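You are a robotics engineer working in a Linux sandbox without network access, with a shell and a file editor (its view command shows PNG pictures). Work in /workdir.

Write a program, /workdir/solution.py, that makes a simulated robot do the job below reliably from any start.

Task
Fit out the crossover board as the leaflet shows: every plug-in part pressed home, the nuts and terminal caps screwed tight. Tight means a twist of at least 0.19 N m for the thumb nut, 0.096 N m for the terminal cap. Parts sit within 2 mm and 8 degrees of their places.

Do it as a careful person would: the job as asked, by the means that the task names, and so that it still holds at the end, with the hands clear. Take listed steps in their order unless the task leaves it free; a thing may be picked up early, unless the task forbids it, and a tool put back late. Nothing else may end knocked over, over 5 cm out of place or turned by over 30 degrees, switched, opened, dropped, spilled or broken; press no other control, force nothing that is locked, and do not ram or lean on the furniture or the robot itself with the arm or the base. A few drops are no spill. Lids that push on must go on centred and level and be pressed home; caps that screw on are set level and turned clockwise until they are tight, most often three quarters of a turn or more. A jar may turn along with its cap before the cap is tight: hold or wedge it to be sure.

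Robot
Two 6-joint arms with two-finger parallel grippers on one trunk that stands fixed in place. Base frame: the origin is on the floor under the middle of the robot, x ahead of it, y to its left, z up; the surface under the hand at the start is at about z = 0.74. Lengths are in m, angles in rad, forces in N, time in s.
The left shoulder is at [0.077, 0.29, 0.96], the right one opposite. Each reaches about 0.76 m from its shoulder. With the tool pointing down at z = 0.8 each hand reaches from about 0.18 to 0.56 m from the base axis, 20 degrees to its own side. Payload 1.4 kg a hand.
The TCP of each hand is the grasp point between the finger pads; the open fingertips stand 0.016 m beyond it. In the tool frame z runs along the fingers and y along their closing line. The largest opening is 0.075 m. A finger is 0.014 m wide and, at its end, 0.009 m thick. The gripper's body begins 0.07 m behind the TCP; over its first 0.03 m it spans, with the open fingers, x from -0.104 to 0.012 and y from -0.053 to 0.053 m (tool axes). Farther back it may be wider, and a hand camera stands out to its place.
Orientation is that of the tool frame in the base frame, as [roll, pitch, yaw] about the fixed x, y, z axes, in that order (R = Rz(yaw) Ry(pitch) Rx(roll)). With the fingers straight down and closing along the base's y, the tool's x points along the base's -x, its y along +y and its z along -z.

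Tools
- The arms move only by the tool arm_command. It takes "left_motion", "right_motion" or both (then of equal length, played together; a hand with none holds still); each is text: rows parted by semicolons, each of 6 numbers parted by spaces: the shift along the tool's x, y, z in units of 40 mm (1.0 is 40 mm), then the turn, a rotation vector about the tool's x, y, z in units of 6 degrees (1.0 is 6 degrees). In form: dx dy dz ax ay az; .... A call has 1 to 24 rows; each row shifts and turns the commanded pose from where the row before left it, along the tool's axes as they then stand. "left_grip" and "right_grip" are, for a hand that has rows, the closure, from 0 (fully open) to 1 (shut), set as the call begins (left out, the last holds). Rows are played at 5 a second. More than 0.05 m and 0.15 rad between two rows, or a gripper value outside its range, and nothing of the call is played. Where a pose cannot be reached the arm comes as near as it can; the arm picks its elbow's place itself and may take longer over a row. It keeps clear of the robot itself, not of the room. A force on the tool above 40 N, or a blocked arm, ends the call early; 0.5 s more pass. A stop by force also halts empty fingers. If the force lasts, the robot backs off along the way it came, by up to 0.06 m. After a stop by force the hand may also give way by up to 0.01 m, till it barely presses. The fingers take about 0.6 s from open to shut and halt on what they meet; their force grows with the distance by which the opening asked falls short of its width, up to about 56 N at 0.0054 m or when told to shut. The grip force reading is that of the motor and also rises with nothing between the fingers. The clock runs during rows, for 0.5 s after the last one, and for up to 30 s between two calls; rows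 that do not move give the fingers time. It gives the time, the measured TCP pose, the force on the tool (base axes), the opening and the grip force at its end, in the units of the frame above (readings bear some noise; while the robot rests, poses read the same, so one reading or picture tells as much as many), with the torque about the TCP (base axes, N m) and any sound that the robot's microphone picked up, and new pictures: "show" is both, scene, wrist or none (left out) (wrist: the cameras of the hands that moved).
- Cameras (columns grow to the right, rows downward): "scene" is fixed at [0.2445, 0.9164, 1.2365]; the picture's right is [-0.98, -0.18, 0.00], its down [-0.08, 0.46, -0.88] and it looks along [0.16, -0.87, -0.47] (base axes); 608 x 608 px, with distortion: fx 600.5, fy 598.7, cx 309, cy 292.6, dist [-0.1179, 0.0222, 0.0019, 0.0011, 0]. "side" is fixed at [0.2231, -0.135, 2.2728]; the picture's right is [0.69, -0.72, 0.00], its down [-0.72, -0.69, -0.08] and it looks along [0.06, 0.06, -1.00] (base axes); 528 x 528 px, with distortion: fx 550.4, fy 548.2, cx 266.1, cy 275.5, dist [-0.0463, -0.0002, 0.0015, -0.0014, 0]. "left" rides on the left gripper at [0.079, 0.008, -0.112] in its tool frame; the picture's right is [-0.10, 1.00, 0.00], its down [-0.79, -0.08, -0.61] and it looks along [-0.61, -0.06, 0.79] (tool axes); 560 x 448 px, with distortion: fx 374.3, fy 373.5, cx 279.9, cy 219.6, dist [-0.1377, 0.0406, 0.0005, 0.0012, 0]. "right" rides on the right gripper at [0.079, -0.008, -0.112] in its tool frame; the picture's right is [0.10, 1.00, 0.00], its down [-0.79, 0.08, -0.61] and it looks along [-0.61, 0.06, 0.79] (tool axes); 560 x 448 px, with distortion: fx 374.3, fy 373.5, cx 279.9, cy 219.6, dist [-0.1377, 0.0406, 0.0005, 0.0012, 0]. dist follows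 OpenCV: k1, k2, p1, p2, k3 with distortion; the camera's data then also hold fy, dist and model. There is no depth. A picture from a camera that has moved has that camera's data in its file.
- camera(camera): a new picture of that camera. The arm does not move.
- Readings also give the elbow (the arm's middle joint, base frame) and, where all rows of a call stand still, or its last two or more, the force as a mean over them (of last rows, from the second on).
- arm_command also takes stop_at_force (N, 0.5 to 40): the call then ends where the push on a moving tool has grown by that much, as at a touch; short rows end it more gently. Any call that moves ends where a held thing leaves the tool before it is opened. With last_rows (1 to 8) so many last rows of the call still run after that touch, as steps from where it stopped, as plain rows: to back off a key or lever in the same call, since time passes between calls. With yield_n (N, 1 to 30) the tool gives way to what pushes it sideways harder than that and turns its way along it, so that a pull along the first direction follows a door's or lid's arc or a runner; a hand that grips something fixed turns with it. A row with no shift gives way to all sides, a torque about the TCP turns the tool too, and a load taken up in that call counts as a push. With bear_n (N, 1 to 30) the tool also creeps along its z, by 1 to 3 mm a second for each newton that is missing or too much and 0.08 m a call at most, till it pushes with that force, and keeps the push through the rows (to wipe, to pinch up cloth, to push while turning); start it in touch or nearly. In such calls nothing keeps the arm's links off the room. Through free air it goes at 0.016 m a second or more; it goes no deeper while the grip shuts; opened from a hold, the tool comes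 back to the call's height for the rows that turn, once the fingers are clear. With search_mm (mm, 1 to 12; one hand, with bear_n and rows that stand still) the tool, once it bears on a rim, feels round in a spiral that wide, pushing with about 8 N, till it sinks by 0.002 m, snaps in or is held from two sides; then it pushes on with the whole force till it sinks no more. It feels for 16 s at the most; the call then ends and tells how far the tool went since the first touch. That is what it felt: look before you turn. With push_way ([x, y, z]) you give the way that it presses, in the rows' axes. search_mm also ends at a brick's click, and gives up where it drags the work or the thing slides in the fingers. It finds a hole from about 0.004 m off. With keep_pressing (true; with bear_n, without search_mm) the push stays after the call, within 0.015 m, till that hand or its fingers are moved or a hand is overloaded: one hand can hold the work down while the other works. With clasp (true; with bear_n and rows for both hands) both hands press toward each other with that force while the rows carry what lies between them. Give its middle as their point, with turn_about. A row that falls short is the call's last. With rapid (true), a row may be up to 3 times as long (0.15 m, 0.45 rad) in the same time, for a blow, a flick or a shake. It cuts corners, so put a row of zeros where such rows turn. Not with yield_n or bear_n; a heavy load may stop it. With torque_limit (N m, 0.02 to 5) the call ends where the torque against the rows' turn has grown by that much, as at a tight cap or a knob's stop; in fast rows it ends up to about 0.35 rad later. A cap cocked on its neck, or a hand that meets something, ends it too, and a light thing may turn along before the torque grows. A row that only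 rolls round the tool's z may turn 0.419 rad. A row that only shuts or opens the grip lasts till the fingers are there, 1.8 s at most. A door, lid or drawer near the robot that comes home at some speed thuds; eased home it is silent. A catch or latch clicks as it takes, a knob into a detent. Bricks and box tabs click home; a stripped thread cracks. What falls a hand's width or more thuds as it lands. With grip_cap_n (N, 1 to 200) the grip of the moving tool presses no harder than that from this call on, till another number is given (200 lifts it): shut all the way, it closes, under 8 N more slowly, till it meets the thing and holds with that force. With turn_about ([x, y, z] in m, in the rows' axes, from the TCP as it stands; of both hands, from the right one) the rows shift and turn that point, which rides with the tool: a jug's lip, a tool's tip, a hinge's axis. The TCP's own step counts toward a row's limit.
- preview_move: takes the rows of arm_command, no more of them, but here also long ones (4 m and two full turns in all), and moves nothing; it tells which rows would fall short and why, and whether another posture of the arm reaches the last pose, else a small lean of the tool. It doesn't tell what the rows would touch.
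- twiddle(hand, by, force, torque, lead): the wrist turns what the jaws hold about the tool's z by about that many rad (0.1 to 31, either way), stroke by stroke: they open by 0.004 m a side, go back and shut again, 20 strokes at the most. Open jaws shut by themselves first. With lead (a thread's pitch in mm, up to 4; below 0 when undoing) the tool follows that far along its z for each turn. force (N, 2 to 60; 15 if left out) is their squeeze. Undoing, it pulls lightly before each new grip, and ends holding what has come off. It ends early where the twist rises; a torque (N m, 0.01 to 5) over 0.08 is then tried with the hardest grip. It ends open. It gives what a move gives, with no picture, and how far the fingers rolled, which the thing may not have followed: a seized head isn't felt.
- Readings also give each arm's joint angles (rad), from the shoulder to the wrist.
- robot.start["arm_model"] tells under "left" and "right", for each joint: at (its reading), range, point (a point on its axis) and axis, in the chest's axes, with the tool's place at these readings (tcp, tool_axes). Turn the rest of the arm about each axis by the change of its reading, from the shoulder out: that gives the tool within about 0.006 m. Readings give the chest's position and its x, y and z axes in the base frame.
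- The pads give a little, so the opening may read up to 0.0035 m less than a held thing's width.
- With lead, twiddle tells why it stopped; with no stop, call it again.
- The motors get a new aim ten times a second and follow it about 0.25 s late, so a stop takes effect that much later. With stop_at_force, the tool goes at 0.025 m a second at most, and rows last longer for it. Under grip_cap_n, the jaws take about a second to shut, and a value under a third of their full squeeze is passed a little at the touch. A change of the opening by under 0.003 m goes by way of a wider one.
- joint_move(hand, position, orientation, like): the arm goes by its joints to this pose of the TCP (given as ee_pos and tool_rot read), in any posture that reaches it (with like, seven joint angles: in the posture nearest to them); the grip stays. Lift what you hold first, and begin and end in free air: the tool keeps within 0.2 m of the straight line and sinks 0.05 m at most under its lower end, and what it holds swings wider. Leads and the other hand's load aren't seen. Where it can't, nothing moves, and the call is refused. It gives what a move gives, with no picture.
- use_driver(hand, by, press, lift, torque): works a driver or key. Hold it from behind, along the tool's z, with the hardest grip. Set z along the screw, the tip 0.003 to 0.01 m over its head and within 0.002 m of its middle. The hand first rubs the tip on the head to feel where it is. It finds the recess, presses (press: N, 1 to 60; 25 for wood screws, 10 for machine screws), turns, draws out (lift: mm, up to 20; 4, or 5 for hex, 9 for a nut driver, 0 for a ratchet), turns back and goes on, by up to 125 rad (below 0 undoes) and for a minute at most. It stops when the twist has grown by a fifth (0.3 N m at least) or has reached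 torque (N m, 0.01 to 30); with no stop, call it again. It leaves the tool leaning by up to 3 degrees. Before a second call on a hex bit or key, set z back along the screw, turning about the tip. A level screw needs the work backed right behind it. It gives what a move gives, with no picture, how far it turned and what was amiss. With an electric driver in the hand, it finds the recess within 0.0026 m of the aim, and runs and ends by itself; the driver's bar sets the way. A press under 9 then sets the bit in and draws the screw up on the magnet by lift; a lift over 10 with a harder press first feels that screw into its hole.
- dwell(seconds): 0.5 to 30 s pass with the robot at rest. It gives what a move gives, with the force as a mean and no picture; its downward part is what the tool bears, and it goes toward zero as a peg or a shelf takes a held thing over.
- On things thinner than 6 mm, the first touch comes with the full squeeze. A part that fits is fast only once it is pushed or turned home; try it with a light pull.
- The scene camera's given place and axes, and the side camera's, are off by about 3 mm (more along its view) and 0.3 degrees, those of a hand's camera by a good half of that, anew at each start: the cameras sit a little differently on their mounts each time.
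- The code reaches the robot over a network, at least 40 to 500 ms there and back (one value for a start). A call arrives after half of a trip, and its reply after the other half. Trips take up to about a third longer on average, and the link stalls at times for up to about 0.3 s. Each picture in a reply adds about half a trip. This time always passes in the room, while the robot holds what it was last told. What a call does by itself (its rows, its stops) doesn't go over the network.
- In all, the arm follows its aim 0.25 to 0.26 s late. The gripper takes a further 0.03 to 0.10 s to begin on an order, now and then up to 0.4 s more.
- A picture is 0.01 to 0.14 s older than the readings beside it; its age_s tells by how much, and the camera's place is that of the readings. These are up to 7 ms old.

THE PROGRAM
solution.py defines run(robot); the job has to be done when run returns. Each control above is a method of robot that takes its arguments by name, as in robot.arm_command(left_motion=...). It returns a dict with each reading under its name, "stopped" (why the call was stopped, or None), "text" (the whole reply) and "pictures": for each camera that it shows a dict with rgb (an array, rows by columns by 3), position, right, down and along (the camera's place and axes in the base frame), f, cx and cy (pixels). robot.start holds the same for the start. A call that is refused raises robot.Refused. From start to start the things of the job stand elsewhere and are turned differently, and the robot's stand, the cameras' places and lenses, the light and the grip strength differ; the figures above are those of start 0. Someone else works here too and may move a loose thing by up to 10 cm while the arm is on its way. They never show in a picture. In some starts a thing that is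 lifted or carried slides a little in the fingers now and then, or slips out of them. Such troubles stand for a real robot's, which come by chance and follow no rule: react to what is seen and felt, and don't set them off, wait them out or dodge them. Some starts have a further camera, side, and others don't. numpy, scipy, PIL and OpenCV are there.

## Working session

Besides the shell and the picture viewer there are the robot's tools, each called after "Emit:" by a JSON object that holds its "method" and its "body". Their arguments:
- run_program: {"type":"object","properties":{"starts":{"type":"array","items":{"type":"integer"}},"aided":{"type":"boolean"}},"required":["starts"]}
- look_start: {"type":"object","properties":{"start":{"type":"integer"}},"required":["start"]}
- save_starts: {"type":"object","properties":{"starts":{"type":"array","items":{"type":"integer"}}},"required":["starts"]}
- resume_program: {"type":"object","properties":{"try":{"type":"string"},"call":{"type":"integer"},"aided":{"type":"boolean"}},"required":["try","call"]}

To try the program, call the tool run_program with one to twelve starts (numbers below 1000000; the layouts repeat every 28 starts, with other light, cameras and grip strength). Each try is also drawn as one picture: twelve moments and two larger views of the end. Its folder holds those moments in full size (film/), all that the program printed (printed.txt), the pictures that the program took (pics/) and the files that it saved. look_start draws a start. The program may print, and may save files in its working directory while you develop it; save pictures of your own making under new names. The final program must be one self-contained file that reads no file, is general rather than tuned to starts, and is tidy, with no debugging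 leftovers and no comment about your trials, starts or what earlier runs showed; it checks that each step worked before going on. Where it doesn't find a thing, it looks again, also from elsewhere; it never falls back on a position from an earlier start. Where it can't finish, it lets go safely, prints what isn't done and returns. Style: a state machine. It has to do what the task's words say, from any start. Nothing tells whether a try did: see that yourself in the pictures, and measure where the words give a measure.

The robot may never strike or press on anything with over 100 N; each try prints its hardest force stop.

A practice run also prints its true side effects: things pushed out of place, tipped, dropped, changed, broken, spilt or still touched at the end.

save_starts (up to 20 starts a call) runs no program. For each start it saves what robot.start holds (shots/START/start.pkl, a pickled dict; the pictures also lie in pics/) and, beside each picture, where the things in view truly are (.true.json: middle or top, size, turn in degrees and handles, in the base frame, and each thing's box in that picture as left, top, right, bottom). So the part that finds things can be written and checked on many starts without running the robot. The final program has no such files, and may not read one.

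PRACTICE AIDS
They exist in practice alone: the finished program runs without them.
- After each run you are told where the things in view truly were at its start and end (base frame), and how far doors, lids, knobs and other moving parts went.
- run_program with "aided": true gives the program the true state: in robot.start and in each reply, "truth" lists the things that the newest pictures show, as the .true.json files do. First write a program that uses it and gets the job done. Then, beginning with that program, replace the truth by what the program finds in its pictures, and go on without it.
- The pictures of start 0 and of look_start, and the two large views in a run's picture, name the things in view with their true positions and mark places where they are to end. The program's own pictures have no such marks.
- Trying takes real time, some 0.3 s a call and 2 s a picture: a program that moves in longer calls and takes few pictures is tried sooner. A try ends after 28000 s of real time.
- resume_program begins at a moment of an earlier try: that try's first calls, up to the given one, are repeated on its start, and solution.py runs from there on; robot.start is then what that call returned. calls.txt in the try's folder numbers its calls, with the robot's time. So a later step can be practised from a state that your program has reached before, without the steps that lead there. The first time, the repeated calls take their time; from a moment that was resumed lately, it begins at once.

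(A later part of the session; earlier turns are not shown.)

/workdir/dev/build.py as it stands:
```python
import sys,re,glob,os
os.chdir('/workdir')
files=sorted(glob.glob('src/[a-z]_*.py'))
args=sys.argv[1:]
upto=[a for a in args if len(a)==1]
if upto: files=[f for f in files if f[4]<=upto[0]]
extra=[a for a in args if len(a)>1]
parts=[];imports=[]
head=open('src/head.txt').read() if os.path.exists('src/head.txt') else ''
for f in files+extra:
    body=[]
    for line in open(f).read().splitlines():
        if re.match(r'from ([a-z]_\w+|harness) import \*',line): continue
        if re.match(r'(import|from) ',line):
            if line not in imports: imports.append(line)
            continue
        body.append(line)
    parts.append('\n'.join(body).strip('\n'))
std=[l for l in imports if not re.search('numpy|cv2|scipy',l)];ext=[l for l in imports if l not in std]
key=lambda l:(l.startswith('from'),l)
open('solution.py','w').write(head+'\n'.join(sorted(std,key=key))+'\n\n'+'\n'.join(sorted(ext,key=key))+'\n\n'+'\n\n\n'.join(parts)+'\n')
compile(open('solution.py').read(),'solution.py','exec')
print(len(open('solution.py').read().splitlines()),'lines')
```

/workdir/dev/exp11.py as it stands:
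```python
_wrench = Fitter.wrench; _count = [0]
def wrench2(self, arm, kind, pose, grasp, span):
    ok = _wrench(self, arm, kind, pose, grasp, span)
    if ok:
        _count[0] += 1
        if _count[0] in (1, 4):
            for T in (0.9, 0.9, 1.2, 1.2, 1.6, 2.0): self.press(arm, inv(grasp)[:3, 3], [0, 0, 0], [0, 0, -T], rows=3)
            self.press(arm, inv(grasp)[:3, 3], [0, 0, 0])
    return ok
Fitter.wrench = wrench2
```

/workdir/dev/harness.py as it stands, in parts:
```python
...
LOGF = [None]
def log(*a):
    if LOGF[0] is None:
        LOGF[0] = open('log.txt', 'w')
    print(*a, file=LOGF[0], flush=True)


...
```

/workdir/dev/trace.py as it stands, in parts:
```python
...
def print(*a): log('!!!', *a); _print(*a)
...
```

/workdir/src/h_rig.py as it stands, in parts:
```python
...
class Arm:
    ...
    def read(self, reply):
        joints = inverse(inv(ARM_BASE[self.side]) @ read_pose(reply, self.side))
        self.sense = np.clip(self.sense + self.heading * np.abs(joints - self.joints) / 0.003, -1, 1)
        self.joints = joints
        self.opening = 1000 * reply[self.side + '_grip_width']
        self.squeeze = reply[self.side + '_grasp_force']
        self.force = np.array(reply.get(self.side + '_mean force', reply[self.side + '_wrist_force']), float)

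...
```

```bash
cd /workdir; python - <<'E'
s=open('dev/harness.py').read()
s=s.replace("    print(*a, file=LOGF[0], flush=True)","    LOGF[0].write(' '.join(map(str, a)) + '\\n'); LOGF[0].flush()")
open('dev/harness.py','w').write(s)
E
python dev/build.py dev/harness.py dev/trace.py dev/exp11.py; cat src/j_grasp.py
```

```text
2674 lines
from i_move import *
import heapq
from functools import partial


# ------------------------------------------------------------------- grasps
# A grasp is the tool's pose in the part's frame.

APPROACH = 42.0
MARGINS = (7.0, 4.5, 3.0)
PASSING_COST = 4.0


class Grasps:
    """A set of grasps of one kind of part, each with the width held and a cost."""

    def __init__(self, kind, poses, cost=None):
        self.kind, self.poses = kind, poses
        x, y, z = np.abs(poses[:, :3, 1]).T
        across = kind.size[0] * np.hypot(x, y) if kind.round else kind.size[0] * x + kind.size[1] * y
        self.width = across + z * (kind.size[2] + PIN_LENGTH * bool(kind.pitch))
        self.cost = np.zeros(len(poses)) if cost is None else cost

    def __len__(self):
        return len(self.poses)

    def __getitem__(self, which):
        return Grasps(self.kind, self.poses[which], self.cost[which])

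    def plus(self, cost):
        """The grasps that stay possible when a further cost is added, the cheapest first."""
        total = self.cost + cost
        return Grasps(self.kind, self.poses, total)[np.argsort(total)[:np.isfinite(total).sum()]]

    def firmness(self):
        """The area (mm2) of the part's flank that lies well inside the pads."""
        half = self.kind.half
        low, high = self.kind.flank
        up, across = np.linspace(low + 0.5, high - 0.5, 12), np.linspace(-0.9, 0.9, 1 if self.kind.round else 8)
        breadth = np.full(len(self), 5.0) if self.kind.round else half[:2].sum() - self.width / 2
        sideways = np.cross(self.poses[:, :3, 1], EZ) * (breadth * (not self.kind.round))[:, None]
        points = (up[:, None, None] * EZ + across[:, None] * sideways[:, None, None]).reshape(len(self), -1, 3)
        x, _, z = np.moveaxis(apply(inv(self.poses), points), -1, 0)
        depth = np.min([7 - np.abs(x), FINGER_TIP - z, z + 8], 0)
        return np.clip(depth / 3, 0, 1).mean(1) * 2 * (high - low) * breadth

    def tip_heights(self):
        """How far the fingers stay above the part's bottom."""
        return apply(self.poses, FINGER_POINTS)[..., 2].min(1) + self.kind.half[2]

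    def varied(self, count):
        """The cheapest few for each direction of the tool and each height of the fingertips on a plug-in part."""
        heights = np.round((self.poses[:, 2, 3] + FINGER_TIP * self.poses[:, 2, 2]) / 3) * bool(self.kind.pitch)
        return self.first_of(np.c_[np.round(self.poses[:, :3, 1:3].reshape(-1, 6), 2), heights], count)

    def first_of(self, keys, count=1):
        """The cheapest few for each row of keys, the cheapest first."""
        group = np.unique(keys + 0.0, axis=0, return_inverse=True)[1].ravel()
        order = np.lexsort((self.cost, group))
        return self[order[np.arange(len(order)) - np.searchsorted(group[order], group[order]) < count]].plus(0)


def grasp_family(kind, closings, approach, tilts, offsets, depth_step):
    """Grasps that close along the given axes and come from near the given direction, all in the part's frame."""
    reach = norm(kind.half)
    places = shift([[x, 0, z] for x in offsets for z in np.arange(-reach - 12, reach - 8, depth_step)])
    turns = np.array([frame(np.cross(closing, approach), approach - closing * (closing @ approach), np.zeros(3))
                      for closing in closings])
    grasps = Grasps(kind, ((turns[:, None] @ turn(1, np.array(tilts) * DEG))[:, :, None] @ places).reshape(-1, 4, 4))
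    firmness = grasps.firmness()
    return grasps.plus(np.where(firmness > 24, 60 / (firmness + 1), np.inf))


def closing_axes(kind, count=12):
    angles = np.arange(count if kind.round else 4) * 2 * np.pi / (count if kind.round else 4)
    return np.stack([np.cos(angles), np.sin(angles), 0 * angles], -1)


def from_above(grasps):
    """Those grasps that leave the foot of an upright part free, and bear on its middle."""
    heights, middle = grasps.tip_heights(), apply(grasps.poses, np.array([[0, 0, 8.0]]))[:, 0, :2]
    return grasps.plus(np.where(heights > 2.4, ramp(heights, 4.5, 2) + 0.01 * norm(middle) ** 2, np.inf))


@lru_cache(None)
def head_grasps(kind):
    """Grasps with which a part may be fitted; for a part without pins, all close along its y."""
    closings, offsets = (closing_axes(kind), (-4, 0, 4)) if kind.pitch else ([EY], (0,))
    return from_above(grasp_family(kind, closings, -EZ, (-35, -25, -12, 0, 12, 25, 35), offsets, 1.0)).varied(1)


@lru_cache(None)
def passing_grasps(kind):
    """Grasps from the sides and from below, for a hand that holds a part only until the other takes it back."""
    families = [grasp_family(kind, closing_axes(kind, 8), -EZ, tilts, offsets, 1.5)
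                for tilts, offsets in (((90, 270), np.array([1.5, 4.5]) - kind.half[2]), ((180,), (0,)))]
    poses, cost = (np.concatenate([getattr(family, name) for family in families]) for name in ('poses', 'cost'))
    return Grasps(kind, poses, cost).plus(0.02 * np.sum(poses[:, :3, 2] * poses[:, :3, 3], -1) + 0.5).varied(1)


def square_grasps(part):
    """Grasps from above that close squarely on the flanks of a loose part."""
    kind, down = part.kind, -part.pose[2, :3]
    if kind.round and abs(down[2]) < 0.8:
        closings = np.outer([1, -1], unit(np.cross(down, EZ)))
    else:
        closings = [axis for axis in closing_axes(kind, 24) if abs(axis @ down) < 0.75]
    grasps = grasp_family(kind, closings, down, range(-40, 41, 10), range(-12, 13, 3) if len(closings) < 5 else (0,), 1.0)
    return from_above(grasps) if part.upright and not kind.pitch else grasps


def makeshift_grasps(part, lean=0.0):
    """Grasps from above that close in any direction, lean off the level; good enough to move a part to a better place."""
    kind = part.kind
    turns = downward(part.pose[:3, 3], np.arange(0, 360, 10)[:, None] * DEG, np.arange(-40, 41, 10) * DEG).reshape(-1, 4, 4)
    turns = inv(part.pose) @ turns @ turn(0, lean)
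    turns = turns @ shift(np.outer(turns[:, 2, 1], [0, -PIN_LENGTH / 2 * bool(kind.pitch), 0]))
    poses = (turns[:, None] @ shift([[x, 0, z] for x in (-6, -3, 0, 3, 6) for z in np.arange(-22, -5, 1.5)])).reshape(-1, 4, 4)
    line = np.linspace(-0.8, 0.8, 4)
    x, y, z = np.moveaxis(apply(inv(poses), np.stack(np.meshgrid(line, line, line), -1).reshape(-1, 3) * kind.half), -1, 0)
    between = np.clip(np.minimum(8.5 - np.abs(x), FINGER_TIP - z) / 3, 0, 1)
    held = 2 * np.prod(kind.size) ** (2 / 3) * np.minimum(*[(between * (side * (y - y.mean(1, keepdims=True)) > 0)).mean(1) for side in (1, -1)])
    along = np.abs(poses[:, :3, 1])
    square = np.maximum(np.hypot(along[:, 0], along[:, 1]), along[:, 2]) if kind.round else along.max(1)
    return Grasps(kind, poses).plus(np.where(held > 50, 200 / (held + 1) + 7 * (1 - square) + 0.7 * along[:, 2], np.inf))


def hands_apart(kind, grasp, others):
    """How far two hands keep from each other when the part goes from the grasp to each of the others."""
    width = Grasps(kind, grasp[None]).width[0]
    relative = inv(grasp) @ others.poses
    room = np.full(len(others), -1.0)
    for taken in np.unique(others.width.round()):
        which = np.flatnonzero(others.width.round() == taken)
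        gap = np.full(len(which), np.inf)
        for giver, taker, back in ((width, taken + 2 * MARGINS[1], 0), (width + 2 * MARGINS[2], taken, 0),
                                   (width, taken + 2 * MARGINS[1], 15), (width + 2 * MARGINS[2], taken, -15)):
            live = gap > 1
            poses = shift([0, 0, -min(back, 0)]) @ relative[which[live]] @ shift([0, 0, -max(back, 0)])
            gap[live] = np.minimum(gap[live], np.minimum(
                hand_gaps(place_balls(poses, hand_balls(taker)), np.eye(4), giver),
                hand_gaps(place_balls(inv(poses), hand_balls(giver)), np.eye(4), taker)))
        room[which] = gap
    return room


def takers(kind, grasp, choices):
    """Those of the choices with which the other hand can take a part over from the grasp."""
    choices = choices[choices.poses[:, :3, 2] @ grasp[:3, 2] < 0.45]
    room = hands_apart(kind, grasp, choices)
    choices = choices.plus(np.where(room > 1.8, 4 / np.maximum(room, 1), np.inf))
    return choices.first_of(np.round(choices.poses[:, :3, 1:3].reshape(-1, 6), 2))


class Planner(Mover):
    """Chooses how to take a part, and how to pass it between the hands until one can fit it."""

    def posture_cost(self, arm, tools, lift):
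        """What speaks against each tool pose; infinite if it is out of reach, also when lifted or drawn back."""
        joints = self.calibration.joints(arm.side, np.stack([tools, shift([0, 0, lift]) @ tools, tools @ shift([0, 0, -APPROACH])]))
        fine = (joint_room(joints).min(0) > 0.04) & (tools[:, 2, 2] < -0.6)
        fine[fine] = arm.can_take(joints[0, fine], 0.04)
        cost = 0.04 / np.maximum(joint_room(joints).min(0), 0.01) + 2.5 * ramp(joints[0, :, 2], 0.85, 0.4)
        return np.where(fine, cost + 5 * (1 + tools[:, 2, 2]), np.inf)

    def room_cost(self, arm, tools, openings, skip=None, backs=(0, 8, 20, APPROACH)):
        """What speaks against the room that the hand has on its way in; only the fingertips may go down to the table."""
        obstacles, room = self.obstacles(skip), np.full(len(tools), 8.0)
        balls = hand_balls(0) + np.multiply.outer(np.minimum(openings, OPEN), hand_balls(1) - hand_balls(0))
        balls[..., 3] += np.clip(0.08 * (6 - balls[..., 2]), 0, 6)
        for back in backs:
            live = np.flatnonzero(room > 1)
            there = np.concatenate([apply(tools[live] @ shift([0, 0, -back]), balls[live, :, :3]), balls[live, :, 3:]], -1)
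            room[live] = np.min([room[live], gaps(there, obstacles[1:], 8.0), 5 * gaps(there, obstacles[:1], 2.0)], 0)
        live = np.flatnonzero(room > 1)
        room[live] *= gaps(arm.links(self.calibration.joints(arm.side, tools[live]))[:, 1:], obstacles) > 8
        return np.where(room > 1, 1.5 / np.maximum(room, 1), np.inf)

    def stand_cost(self, arm, tools, openings, lift, skip=None):
        cost = self.posture_cost(arm, tools, lift)
        live = np.isfinite(cost)
        cost[live] += self.room_cost(arm, tools[live], np.broadcast_to(openings, cost.shape)[live], skip)
        return cost

    def margins(self, arm, part, grasps):
        """How much wider than the part the fingers may be on each side (zero if not at all), and the cost of that."""
        margin, cost = np.zeros(len(grasps)), np.full(len(grasps), np.inf)
        for each in MARGINS:
            todo = np.flatnonzero(margin == 0)
            cost[todo] = self.room_cost(arm, part.pose @ grasps.poses[todo], grasps.width[todo] + 2 * each, part) + 3 / each
            margin[todo[np.isfinite(cost[todo])]] = each
        return margin, cost

    def pick_grasps(self, arm, part, grasps):
        """Those of the grasps with which the arm can take a loose part up."""
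        tips = apply(part.pose @ grasps.poses, np.array([[-7, 0, FINGER_TIP], [7, 0, FINGER_TIP]]))
        grasps = grasps[tips[..., 2].min(1) > TABLE + 0.5]
        grasps = grasps.plus(self.posture_cost(arm, part.pose @ grasps.poses, 30))
        grasps = grasps[np.isfinite(self.room_cost(arm, part.pose @ grasps.poses, grasps.width + 2 * MARGINS[2], part, (0,)))]
        grasps = grasps.varied(3)[:600]
        return grasps.plus(self.margins(arm, part, grasps)[1] + self.random.uniform(0, 1.5 * part.failures, len(grasps)))

    def fitting(self, arm, place, grasps):
        """For each grasp: the cost of fitting a part with it, the part's pose for that, and how far it can be screwed."""
        kind = place.kind
        turns = np.arange(0, 360, 180 if kind.pitch else 7.5) * DEG
        poses = place.pose @ turn(2, turns)
        tools = (poses @ grasps.poses[:, None]).reshape(-1, 4, 4)
        openings = np.repeat(grasps.width, len(turns)) + 2 * MARGINS[0 if kind.torque else 2]
        cost = self.stand_cost(arm, tools, openings, place.lift + 15).reshape(len(grasps), len(turns))
        spans = np.zeros(cost.shape)
        if kind.torque:
            free = np.array([np.roll(np.isfinite(cost), steps, 1) for steps in range(1, 28)])
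            spans = np.cumprod(free, 0).sum(0) * turns[1]
            cost = np.where(spans > 0.7, cost + 8 / np.maximum(spans, 0.7), np.inf)
        best = np.arange(len(grasps)), cost.argmin(1)
        return cost[best], poses[best[1]], spans[best]

    def fitting_grasps(self, arm, place):
        grasps = head_grasps(place.kind)
        grasps = grasps.plus(self.fitting(arm, place, grasps)[0])[:200]
        if place.kind.pitch:
            return grasps
        poses = turn(2, np.arange(0, 360, 30) * DEG) @ grasps.poses[:, None]
        return Grasps(place.kind, poses.reshape(-1, 4, 4), np.repeat(grasps.cost, 12))

    def direct_grasps(self, arm, place, grasps):
        """Those of the grasps with which the arm can go on to fit the part itself."""
        grasps = grasps[grasps.poses[:, 2, 2] < -0.6]
        if not place.kind.pitch:
            grasps = grasps.first_of(np.round(grasps.poses[:, 2], 1))
        grasps = grasps[:80]
        return grasps.plus(self.fitting(arm, place, grasps)[0])

    def meetings(self, giver, grasp, taken, back=APPROACH):
        """Joint angles at which the giver offers a part in mid-air, and at which the other hand waits, back mm short of
        its pose taken; that may be a stack of poses to choose from."""
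        taker = self.other(giver)
        middle = self.calibration.arms['base'][1, 3]
        spots = self.random.uniform([-70, middle - 130, 75], [70, middle + 130, 230], (6000, 3))
        parts = twist(np.c_[spots, Rotation.random(6000, self.random).as_rotvec()])
        tools = np.stack([parts @ grasp, parts @ taken])
        tools = tools[:, np.all(tools[..., 2, 2] < 0.35, 0)]
        cost, stands = 0.002 * tools[0, :, 2, 3], []
        for arm, poses in zip((giver, taker), tools):
            joints = self.calibration.joints(arm.side, np.stack([poses, poses @ shift([0, 0, -back])]))
            room = joint_room(joints).min(0)
            cost += np.where(room > 0.08, 0.08 / np.maximum(room, 0.08) + 0.15 * norm(joints[0] - arm.joints), np.inf)
            stands.append(joints)
        order = np.argsort(cost)[:min(np.isfinite(cost).sum(), 48)]
        for best in np.split(order, [6, 18]):
            (give, leave), (take, wait) = stands[0][:, best], stands[1][:, best]
            fine = giver.can_take(give) & taker.can_take(take) & (ball_gaps(giver.links(give), taker.links(take)) > 20)
            for arm, joints in ((giver, give), (giver, leave), (taker, take), (taker, wait)):
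                fine &= self.room(arm, joints) > 20
            fine &= hand_gaps(giver.links(give), taker.tool(take), 40) > 15
            fine &= hand_gaps(taker.links(take), giver.tool(give), 40) > 15
            yield from zip(give[fine], wait[fine])

    def plan_way(self, place, starts, most=3):
        """The cheapest chain of (arm, grasp) from one of the arms' start grasps to a grasp that fits the part, with
        most handovers at most, and its cost."""
        kind, queue = place.kind, []
        finals = {arm: self.fitting_grasps(arm, place) for arm in self.arms} if most else {}
        least = {arm: grasps.cost.min(initial=np.inf) for arm, grasps in finals.items()}

        def add(cost, way, arm, grasps, done):
            ahead = 0 if done else 2.5 + min(PASSING_COST + least[self.other(arm)], 2 * PASSING_COST + 2.5 + least[arm])
            for grasp, more in zip(grasps.poses, grasps.cost):
                if np.isfinite(ahead):
                    heapq.heappush(queue, (cost + more + ahead, self.random.random(), cost + more, way + [(arm, grasp)], done))

        for arm, grasps in starts.items():
            add(0, [], arm, self.direct_grasps(arm, place, grasps)[:1], True)
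            if most:
                add(0, [], arm, grasps.varied(1)[:60], False)
        for _ in range(150):
            if not queue:
                break
            *_, cost, way, done = heapq.heappop(queue)
            arm, grasp = way[-1]
            if done and all(next(self.meetings(a, g, h), None) for (a, g), (_, h) in zip(way, way[1:])):
                return way, cost
            if not done:
                taker = self.other(arm)
                add(cost + PASSING_COST, way, taker, takers(kind, grasp, finals[taker])[:3], True)
                if len(way) < most:
                    add(cost + PASSING_COST, way, taker, takers(kind, grasp, passing_grasps(kind))[:4], False)
        return None, np.inf

    def best_way(self, part, place):
        """The chain of (arm, grasp) that takes a loose part to its place, if there is one."""
        starts = {arm: self.pick_grasps(arm, part, square_grasps(part)) for arm in self.arms}
        return self.plan_way(place, starts, 3 * (bool(part.kind.pitch) or not part.upright))[0]

    def best_shift(self, part):
        """An arm and a grasp with which a loose part can at least be moved, or None."""
        families = [square_grasps] + [partial(makeshift_grasps, lean=lean * DEG) for lean in (0, 12, -12, 20, -20)]
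        options = []
        for family in families:
            for arm in self.arms:
                grasps = self.pick_grasps(arm, part, family(part))
                options += [(cost, arm, grasp) for cost, grasp in zip(grasps.cost[:1], grasps.poses)]
            if options and min(cost for cost, *_ in options) < 4.8:
                break
        return min(options, key=lambda option: option[0])[1:] if options else None

    def free_places(self, arm, part, goal):
        """Poses in which the arm can lay its part on the open table, those with room and near the goal first."""
        kind, grasp = part.kind, inv(part.in_hand)
        spots = np.stack(np.meshgrid(np.arange(TABLE_FRONT + 20, 230, 12), np.arange(-500, 540, 12), TABLE + 8), -1).reshape(-1, 3)
        radius = kind.half[0] if kind.round and not kind.pitch else norm(kind.half[1:]) + 4
        room = gaps(np.c_[spots, np.full(len(spots), radius)][:, None], self.obstacles()[2:], 35)
        room = np.minimum(room, 3 * (spots[:, 0] - TABLE_FRONT - radius) + 10)
        cost = np.where(room > 5, 30 / np.maximum(room, 5) + 0.015 * norm((spots - goal)[:, :2]), np.inf)
        sides = [(np.eye(4), 6 * bool(kind.pitch)), (turn(0, np.pi), 5)]
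        sides += [(turn(1, np.pi / 2) @ turn(2, roll), 4 * (not kind.pitch) + 3 * (abs(np.sin(roll)) > 0.5 and not kind.round))
                  for roll in np.arange(0, 360, 15 if kind.round else 90) * DEG]
        sides = [(shift([0, 0, -8 - apply(side, part_balls(kind)[:, :3])[:, 2].min()]) @ side, extra)
                 for side, extra in sides if (side @ grasp)[2, 2] < -0.6]
        for _ in range(40 * bool(sides)):
            spot = spots[np.argmin(cost)]
            if not np.isfinite(cost.min()):
                return
            cost[norm(spots - spot) < 20] = np.inf
            poses = np.concatenate([shift(spot) @ turn(2, np.arange(0, 360, 15) * DEG) @ side for side, _ in sides])
            against = self.stand_cost(arm, shift([0, 0, 1.5]) @ poses @ grasp, arm.opening + 2 * MARGINS[2], 30)
            against += np.repeat([extra for _, extra in sides], 24)
            if against.min() < np.inf:
                yield poses[np.argmin(against)]
```

```bash
cd /workdir; cat src/k_see.py; python -m pyflakes solution.py 2>&1 | head
```

```text
from j_grasp import *


# ------------------------------------------------------------------- looking

BENCH = np.array([[TABLE_FRONT + 4, -560], [285, 580]])
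LOOKALIKES = (CEMENT, LOAD)


class Looker(Planner):
    """Finds the board, the leaflet and the parts, and measures them."""

    def __init__(self, robot):
        super().__init__(robot)
        self.leaflet = None
        self.spares, self.mistaken = [], []

    def find_leaflet(self, views, margin):
        """Take the leaflet for an obstacle, which reaches margin mm beyond what the views suggest."""
        picture = self.robot.start['pictures']['scene']
        low, high = np.array([(50, -340), (380, 340)])
        if self.leaflet is not None:
            low, high = np.maximum(low, self.leaflet[:2, 3] - 130), np.minimum(high, self.leaflet[:2, 3] + 130)
            points = apply(self.leaflet, leaflet_probes()[0][:, 0])
            views = sorted(views, key=lambda view: -view.sees(view.project(points)).sum())[:8]
        self.leaflet = search_leaflet([View(picture, self.calibration.arms['base'] @ camera_pose(picture))] + views, low, high)
        self.backdrop = [BACK_OF_BENCH, Solid(self.leaflet @ shift([57, 0, 140]), [62 + margin / 4, 216 + margin, 165])]

    def seat_cameras(self):
        for arm in self.arms:
            view = self.view(arm, self.robot.start['pictures'][arm.side])
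            seat, support, information = fit_seat(view, arm.side, arm.opening)
            if support > 0.4:
                self.calibration.seats[arm.side] = (seat, np.linalg.cholesky(information).T)
        self.calibration.fit()

    def lock_on(self, arm):
        """Search a view from high above for the board, and take it as the arm's first sighting."""
        calibration, views = self.calibration, []
        for _ in range(6):
            for joints in self.viewpoints(arm, np.zeros(3), (300, 350), (55, 85), views, (8, 16)):
                views.append(self.view(arm, self.picture(arm.side, self.go_alone(arm, joints))))
                view, fits = views[-1], []
                area = min(3 * calibration.doubt(arm.side, arm.joints), 130)
                for view.pose in search_board(view, area, np.array([-5, -2.5, 0, 2.5, 5]) * DEG)[:4]:
                    fits.append(track_board(view, FITTINGS, 8) or (None, None, 0))
                view.pose, information, good = max(fits, key=lambda fit: fit[2])[:3]
                if good >= 40:
                    calibration.add(arm.side, arm.joints, arm.sense, view.pose, information)
                    calibration.fit(4)
                    return view
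                view.pose = arm.pose @ arm.mount
        raise Trouble('the board is not to be found')

    def calibrate(self, arm, count):
        """Look at the board in the postures about which the least is known."""
        views = []
        for _ in range(count):
            target = np.array([0, self.random.uniform(-70, 70), 0])
            choices = self.viewpoints(arm, target, (190, 260), (50, 88), count=40)
            if choices:
                doubts = np.array([self.calibration.doubt(arm.side, joints) for joints in choices])
                views.append(self.look_from(arm, choices[np.argmin(np.abs(doubts - 4))]))
        return views

    def find_board(self):
        self.seat_cameras()
        self.find_leaflet([], 80)
        views = []
        for arm in self.arms:
            views.append(self.lock_on(arm))
            self.find_leaflet(views, 60)
            views += self.calibrate(arm, 5)
        return views

    def nearer_arm(self, point):
        return min(self.arms, key=lambda arm: norm(self.calibration.arms[arm.side]['origin'][:3, 3] - point))

    def survey(self, area, views=()):
        """Add views until each spot of an area of the table has been seen from two sides."""
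        spots = np.stack(np.meshgrid(*map(np.arange, area[0] + 5, area[1], (25, 25)), TABLE + 8), -1).reshape(-1, 3)
        spots = spots[gaps(np.c_[spots, np.zeros(len(spots))][:, None], self.backdrop) > 10]
        views, lens = list(views), {arm: self.view(arm, self.robot.start['pictures'][arm.side]) for arm in self.arms}

        def shows(view):
            return view.sees(view.project(spots)) & (norm(spots - view.eye) < 430) & (unit(view.eye - spots)[:, 2] > 0.68)

        wanted = np.maximum(2 - sum((shows(view) for view in views), np.zeros(len(spots))), 0)
        for _ in range(26):
            if np.sum(wanted ** 2) <= 0.015 * len(spots):
                break
            side = spots[np.argmax(wanted * (2000 + spots[:, 1])), 1]
            targets = self.random.choice(spots, 3, p=unit(wanted * np.exp((spots[:, 1] - side).clip(None, 0) / 120)) ** 2)
            options = []
            for target in targets:
                arm = self.nearer_arm(target)
                for joints in self.viewpoints(arm, target, (250, 340), (55, 88), aims=(0, 14), count=8):
                    lens[arm].pose = self.calibration.camera(arm.side, joints)
                    fresh = min([norm(view.eye - lens[arm].eye) for view in views] + [80]) / 80
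                    options.append((fresh * shows(lens[arm]) @ wanted ** 2, arm, joints))
            gain, arm, joints = max(options, key=lambda option: option[0], default=(0, None, None))
            if gain:
                views.append(self.look_from(arm, joints))
                wanted = np.maximum(wanted - shows(views[-1]), 0)
            else:
                wanted[norm(spots[:, None] - targets).min(1) < 40] = 0
        return views

    def take_stock(self, area, views):
        """Replace what is known of the loose parts in an area of the table by what the views show."""
        x, y = np.meshgrid(*map(np.arange, area[0], area[1], (3.0, 3.0)), indexing='ij')
        grid = np.stack([x, y, np.where((np.abs(x) < 95) & (np.abs(y) < 150), 8, -6)], -1)
        dots = np.concatenate([grid, 0 * grid[..., :1]], -1)[..., None, :]
        outside = [part for part in self.loose() + self.spares
                   if not np.all((part.pose[:2, 3] > area[0] + 10) & (part.pose[:2, 3] < area[1] - 10))]
        self.parts, self.spares = [part for part in self.parts if part not in self.loose()], []
        total, weights = colour_maps(views, grid, self.backdrop[1:] + self.things())
        total *= ((gaps(dots, self.backdrop[1:]) > 12) & (x > TABLE_FRONT + 8))[..., None]
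        for colours in (HUES, ('black', 'white'), ('grey',)):
            total *= gaps(dots, self.things())[..., None] > 4
            kinds = [kind for kind in KINDS if kind.colour in colours and self.missing(kind)]
            found = [self.sight(kind, *spot, views) for kind in kinds
                     for spot in colour_spots(kind, total, weights, grid, self.missing(kind) + (3 if colours is HUES else 5))]
            found += [part for part in outside if part.kind in kinds]
            for part in sorted(filter(None, found), key=lambda part: -part.score):
                if not self.is_taken(part):
                    (self.parts if self.missing(part.kind) else self.spares).append(part)

    def loose(self):
        return [part for part in self.parts if not part.place and part.in_hand is None]

    def missing(self, kind):
        return max(sum(place.kind is kind for place in PLACES) - sum(part.kind is kind for part in self.parts), 0)

    def is_taken(self, part):
        """Whether something else is known to be where the part seems to lie."""
        middle, lying = part.pose[:3, 3], [each for each in self.parts if each.in_hand is None]
        core = place_balls(part.pose, part_balls(part.kind) * [0.55, 0.55, 0.55, 0])
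        return (gaps(core, [each.solids[0] for each in lying if not each.rough]) < -1
                or any(norm(each.pose[:2, 3] - middle[:2]) < 16 for each in lying)
                or any(kind is part.kind and norm(spot - middle) < 12 for kind, spot in self.mistaken))

    def sight(self, kind, spot, clarity, views):
        """The part near the spot, as the two best views show it, if it is there."""
        ring, solids = spot + norm(kind.half) * np.array([EX, EY, -EX, -EY]), BOARD + RAILS + self.things()
        merits = [view.sees(view.project(ring)).mean() ** 2 * view.scale(spot) * unit(view.eye - spot)[2] ** 2 for view in views]
        views, fits = [views[k] for k in np.argsort(merits)[::-1][:2] if merits[k] > 0.2], []
        for view in views:
            pose, support = self.fit_resting(kind, [view], spot, 13 if kind.colour == 'grey' else 9, solids, 2)
            fits.append((support, likeness(kind, pose, [view], solids), pose))
        if not fits:
            return None
        support, colour = np.mean([fit[:2] for fit in fits], 0)
        part = Part(kind, max(fits, key=lambda fit: fit[0])[2], support + colour + clarity, support < 0.64)
        self.find_pins(part, views, solids)
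        return part if support > 0.3 and colour > 0.15 and support + colour > 0.62 else None

    @staticmethod
    def fit_resting(kind, views, spot, reach, solids, count):
        """The best fit to the views of a part that rests on the table, the board or a rail, and its support."""
        x, y = spot[:2]
        edge = gaps(np.array([[x, y, -1, 0]]), BOARD + RAILS)
        levels = [TABLE] * bool(edge > -0.5 or max(abs(x) - 90, abs(y) - 145) > 0) + [0] * bool(edge < reach)
        poses = np.concatenate([resting_poses(kind, x, y, level) for level in levels])
        moves = square_grid(reach, 1.5, (-1.5, 1.5) if len(views) > 1 else (0,))
        scores = outline_scores(kind, views, poses, moves, solids)
        if not kind.pitch:
            scores *= 0.85 + 0.15 * poses[:, 2, 2:3]
        fits = [fit_part(kind, views, pose, spread_along(inv(pose), [5, 5, 2], [1, 1, 8]), solids, (4, 3, 2))[:2]
                for pose in best_few(poses, moves, scores, count)]
        return max(fits, key=lambda fit: fit[1])

    @staticmethod
    def fit_leaning(kind, views, spot, solids):
        """The best fit to the views of a part in any attitude, and its support."""
        poses, moves = leaning_poses(kind, spot), square_grid(10, 2, np.arange(-8, 15, 2))
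        fits = [fit_part(kind, views, pose, spread_along(np.eye(4), [4] * 3, [10] * 3), solids, (6, 4, 3, 2))[:2]
                for pose in best_few(poses, moves, outline_scores(kind, views, poses, moves, solids, 1.0), 10)]
        corners = np.c_[body_edges(kind)[0][:, -1], np.zeros(len(body_edges(kind)[0]))]
        sunk = [-gaps(place_balls(pose, corners), [TABLE_TOP] + BOARD + RAILS) for pose, _ in fits]
        return max(((pose, support - 0.04 * max(depth - 2, 0)) for (pose, support), depth in zip(fits, sunk)), key=lambda fit: fit[1])

    @staticmethod
    def find_pins(part, views, solids):
        """Turn the part's pose so that it has its pins where the views show them; a part without pins is taken top up."""
        variants = pin_variants(part.kind, part.pose)
        if part.kind.pitch:
            evidence = pin_evidence(part.kind, views, variants, solids)
            part.pose = variants[np.argmax(evidence)]
            rivals = variants[:, :3, 2] @ part.pose[:3, 2] < 0.5
            part.pins_known = evidence.max() > max(evidence[rivals].max() + 4, 1.5) and not part.kind.round
        elif part.pose[2, 2] < -0.5:
            part.pose = variants[-1]

    def measure(self, part, views, leaning):
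        """Fit a loose part, or one that looks like it, to close views; tell whether they bear it out."""
        spot, fits = part.pose[:3, 3], []
        solids = BOARD + RAILS + [solid for solid in self.things(part) if solid.distance(spot) > 2]
        unfitted = [kind for kind in LOOKALIKES if any(place.kind is kind and not self.filled(place) for place in PLACES)]
        for kind in unfitted if part.kind in unfitted and not part.sure else [part.kind]:
            pose, support = self.fit_resting(kind, views, spot, 12, solids, 5)
            if leaning:
                other, better = self.fit_leaning(kind, views, spot, solids)
                pose, support = (other, better) if better > support + 0.04 else (pose, support)
            fits.append((support, kind, pose))
        support, kind, pose = max(fits, key=lambda fit: fit[0] + 0.03 * (fit[1] is part.kind))
        colour = likeness(kind, pose, views, solids)
        if support < 0.42 or colour < (0.0 if kind in LOOKALIKES and support > 0.6 else 0.12 if kind is LOAD else 0.25):
            return False
        part.kind, part.pose, part.score, part.rough = kind, pose, support + colour + 1, support < 0.68 and not leaning
        part.sure = support > 0.68
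        self.find_pins(part, views, solids)
        return True

    def filled(self, place):
        return next((part for part in self.parts if part.place is place), None)

    def inspect(self, part):
        """Look at a loose part from close by, and tell whether it is there."""
        arm, views, there = self.nearer_arm(part.pose[:3, 3]), [], False
        for count in (2, 1):
            for _ in range(count):
                views += [self.look_from(arm, joints) for joints in self.viewpoints(arm, part.pose[:3, 3], apart_from=views)]
            there = bool(views) and self.measure(part, views, count == 1)
            propped = gaps(place_balls(part.pose, part_balls(part.kind)), BOARD + RAILS + self.things(part)) < 3
            if there and not (part.rough or propped):
                break
        for other in self.parts:
            if there and other.rough and norm(other.pose[:3, 3] - part.pose[:3, 3]) < 70:
                self.measure(other, views, True)
        return there
python3.13: No module named pyflakes
```

Emit:
{"method": "run_program", "body": {"starts": [14]}}

```text
start 14: the program ran to its end; ended at 2627 s after 987 calls; force stops 0; side effects: none; picture: runs/018_start14/film.png
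truly, at the start (base frame, m): large coil middle [0.336, -0.48, 0.753], turned -47.0 degrees; medium coil middle [0.424, -0.32, 0.751], turned -133.0 degrees; small coil middle [0.32, -0.183, 0.749], turned 164.0 degrees; film capacitor middle [0.44, 0.318, 0.748], turned -160.0 degrees; box capacitor middle [0.219, -0.02, 0.746], turned 52.0 degrees; film capacitor middle [0.252, 0.41, 0.748], turned 73.0 degrees; can capacitor middle [0.525, 0.297, 0.751], turned 124.0 degrees; cement resistor middle [0.442, 0.425, 0.746], turned -11.0 degrees; power resistor middle [0.23, 0.36, 0.746], turned -175.0 degrees; cement resistor middle [0.271, 0.495, 0.746], turned -153.0 degrees; tweeter fuse middle [0.459, 0.207, 0.745], turned -119.0 degrees; link plug middle [0.512, 0.044, 0.746], turned -171.0 degrees; load plug middle [0.25, 0.272, 0.749], turned -44.0 degrees; thumb nut middle [0.396, -0.241, 0.746], turned -5.0 degrees; thumb nut middle [0.287, -0.312, 0.746], turned 84.0 degrees; thumb nut middle [0.233, -0.094, 0.746], turned -32.0 degrees
truly, at the end (base frame, m): large coil middle [0.405, 0.124, 0.769], turned -121.0 degrees; medium coil middle [0.405, 0.039, 0.767], turned 102.0 degrees; small coil middle [0.405, -0.035, 0.765], turned -54.0 degrees; film capacitor middle [0.34, 0.035, 0.774], turned -90.0 degrees; box capacitor middle [0.219, -0.02, 0.746], turned 52.0 degrees; film capacitor middle [0.34, 0.135, 0.774], turned 90.0 degrees; can capacitor middle [0.34, -0.016, 0.778], turned 90.0 degrees; cement resistor middle [0.288, 0.135, 0.774], turned 90.0 degrees; power resistor middle [0.288, 0.085, 0.776], turned -90.0 degrees; cement resistor middle [0.288, 0.035, 0.774], turned -90.0 degrees; tweeter fuse middle [0.288, -0.021, 0.771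], turned 90.0 degrees; link plug middle [0.34, -0.059, 0.772], turned 90.0 degrees; load plug middle [0.288, -0.085, 0.772], turned -90.0 degrees; thumb nut middle [0.405, 0.04, 0.784], turned 121.0 degrees; thumb nut middle [0.405, 0.125, 0.788], turned 54.0 degrees; thumb nut middle [0.233, -0.094, 0.746], turned -32.0 degrees
FIT: the small coil does not go down
TIGHTEN: a move was stopped in row 3 (left hand): the held thing left the tool; the commanded pose is now the measured one
PICK: the thumb nut cannot be reached
PICK: the thumb nut cannot be reached
PICK: the thumb nut cannot be reached
PICK: the thumb nut cannot be reached
PICK: the thumb nut cannot be reached
PICK: the thumb nut cannot be reached
PICK: the thumb nut cannot be reached
PICK: the thumb nut cannot be reached
PICK: the thumb nut cannot be reached
PICK: the thumb nut cannot be reached
PICK: the box capacitor cannot be reached
PICK: the box capacitor cannot be reached
PICK: the box capacitor cannot be reached
PICK: the box capacitor cannot be reached
PICK: the box capacitor cannot be reached
PICK: the box capacitor cannot be reached
PICK: the box capacitor cannot be reached
PICK: the box capacitor cannot be reached
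PICK: the box capacitor cannot be reached
PICK: the box capacitor cannot be reached
PICK: the box capacitor cannot be reached
PICK: the box capacitor cannot be reached
PICK: the fingers have met something
Not done: the thumb nut at x = 55 mm, y = -55 mm on the board
Not done: the box capacitor at x = -10 mm, y = 65 mm on the board
```

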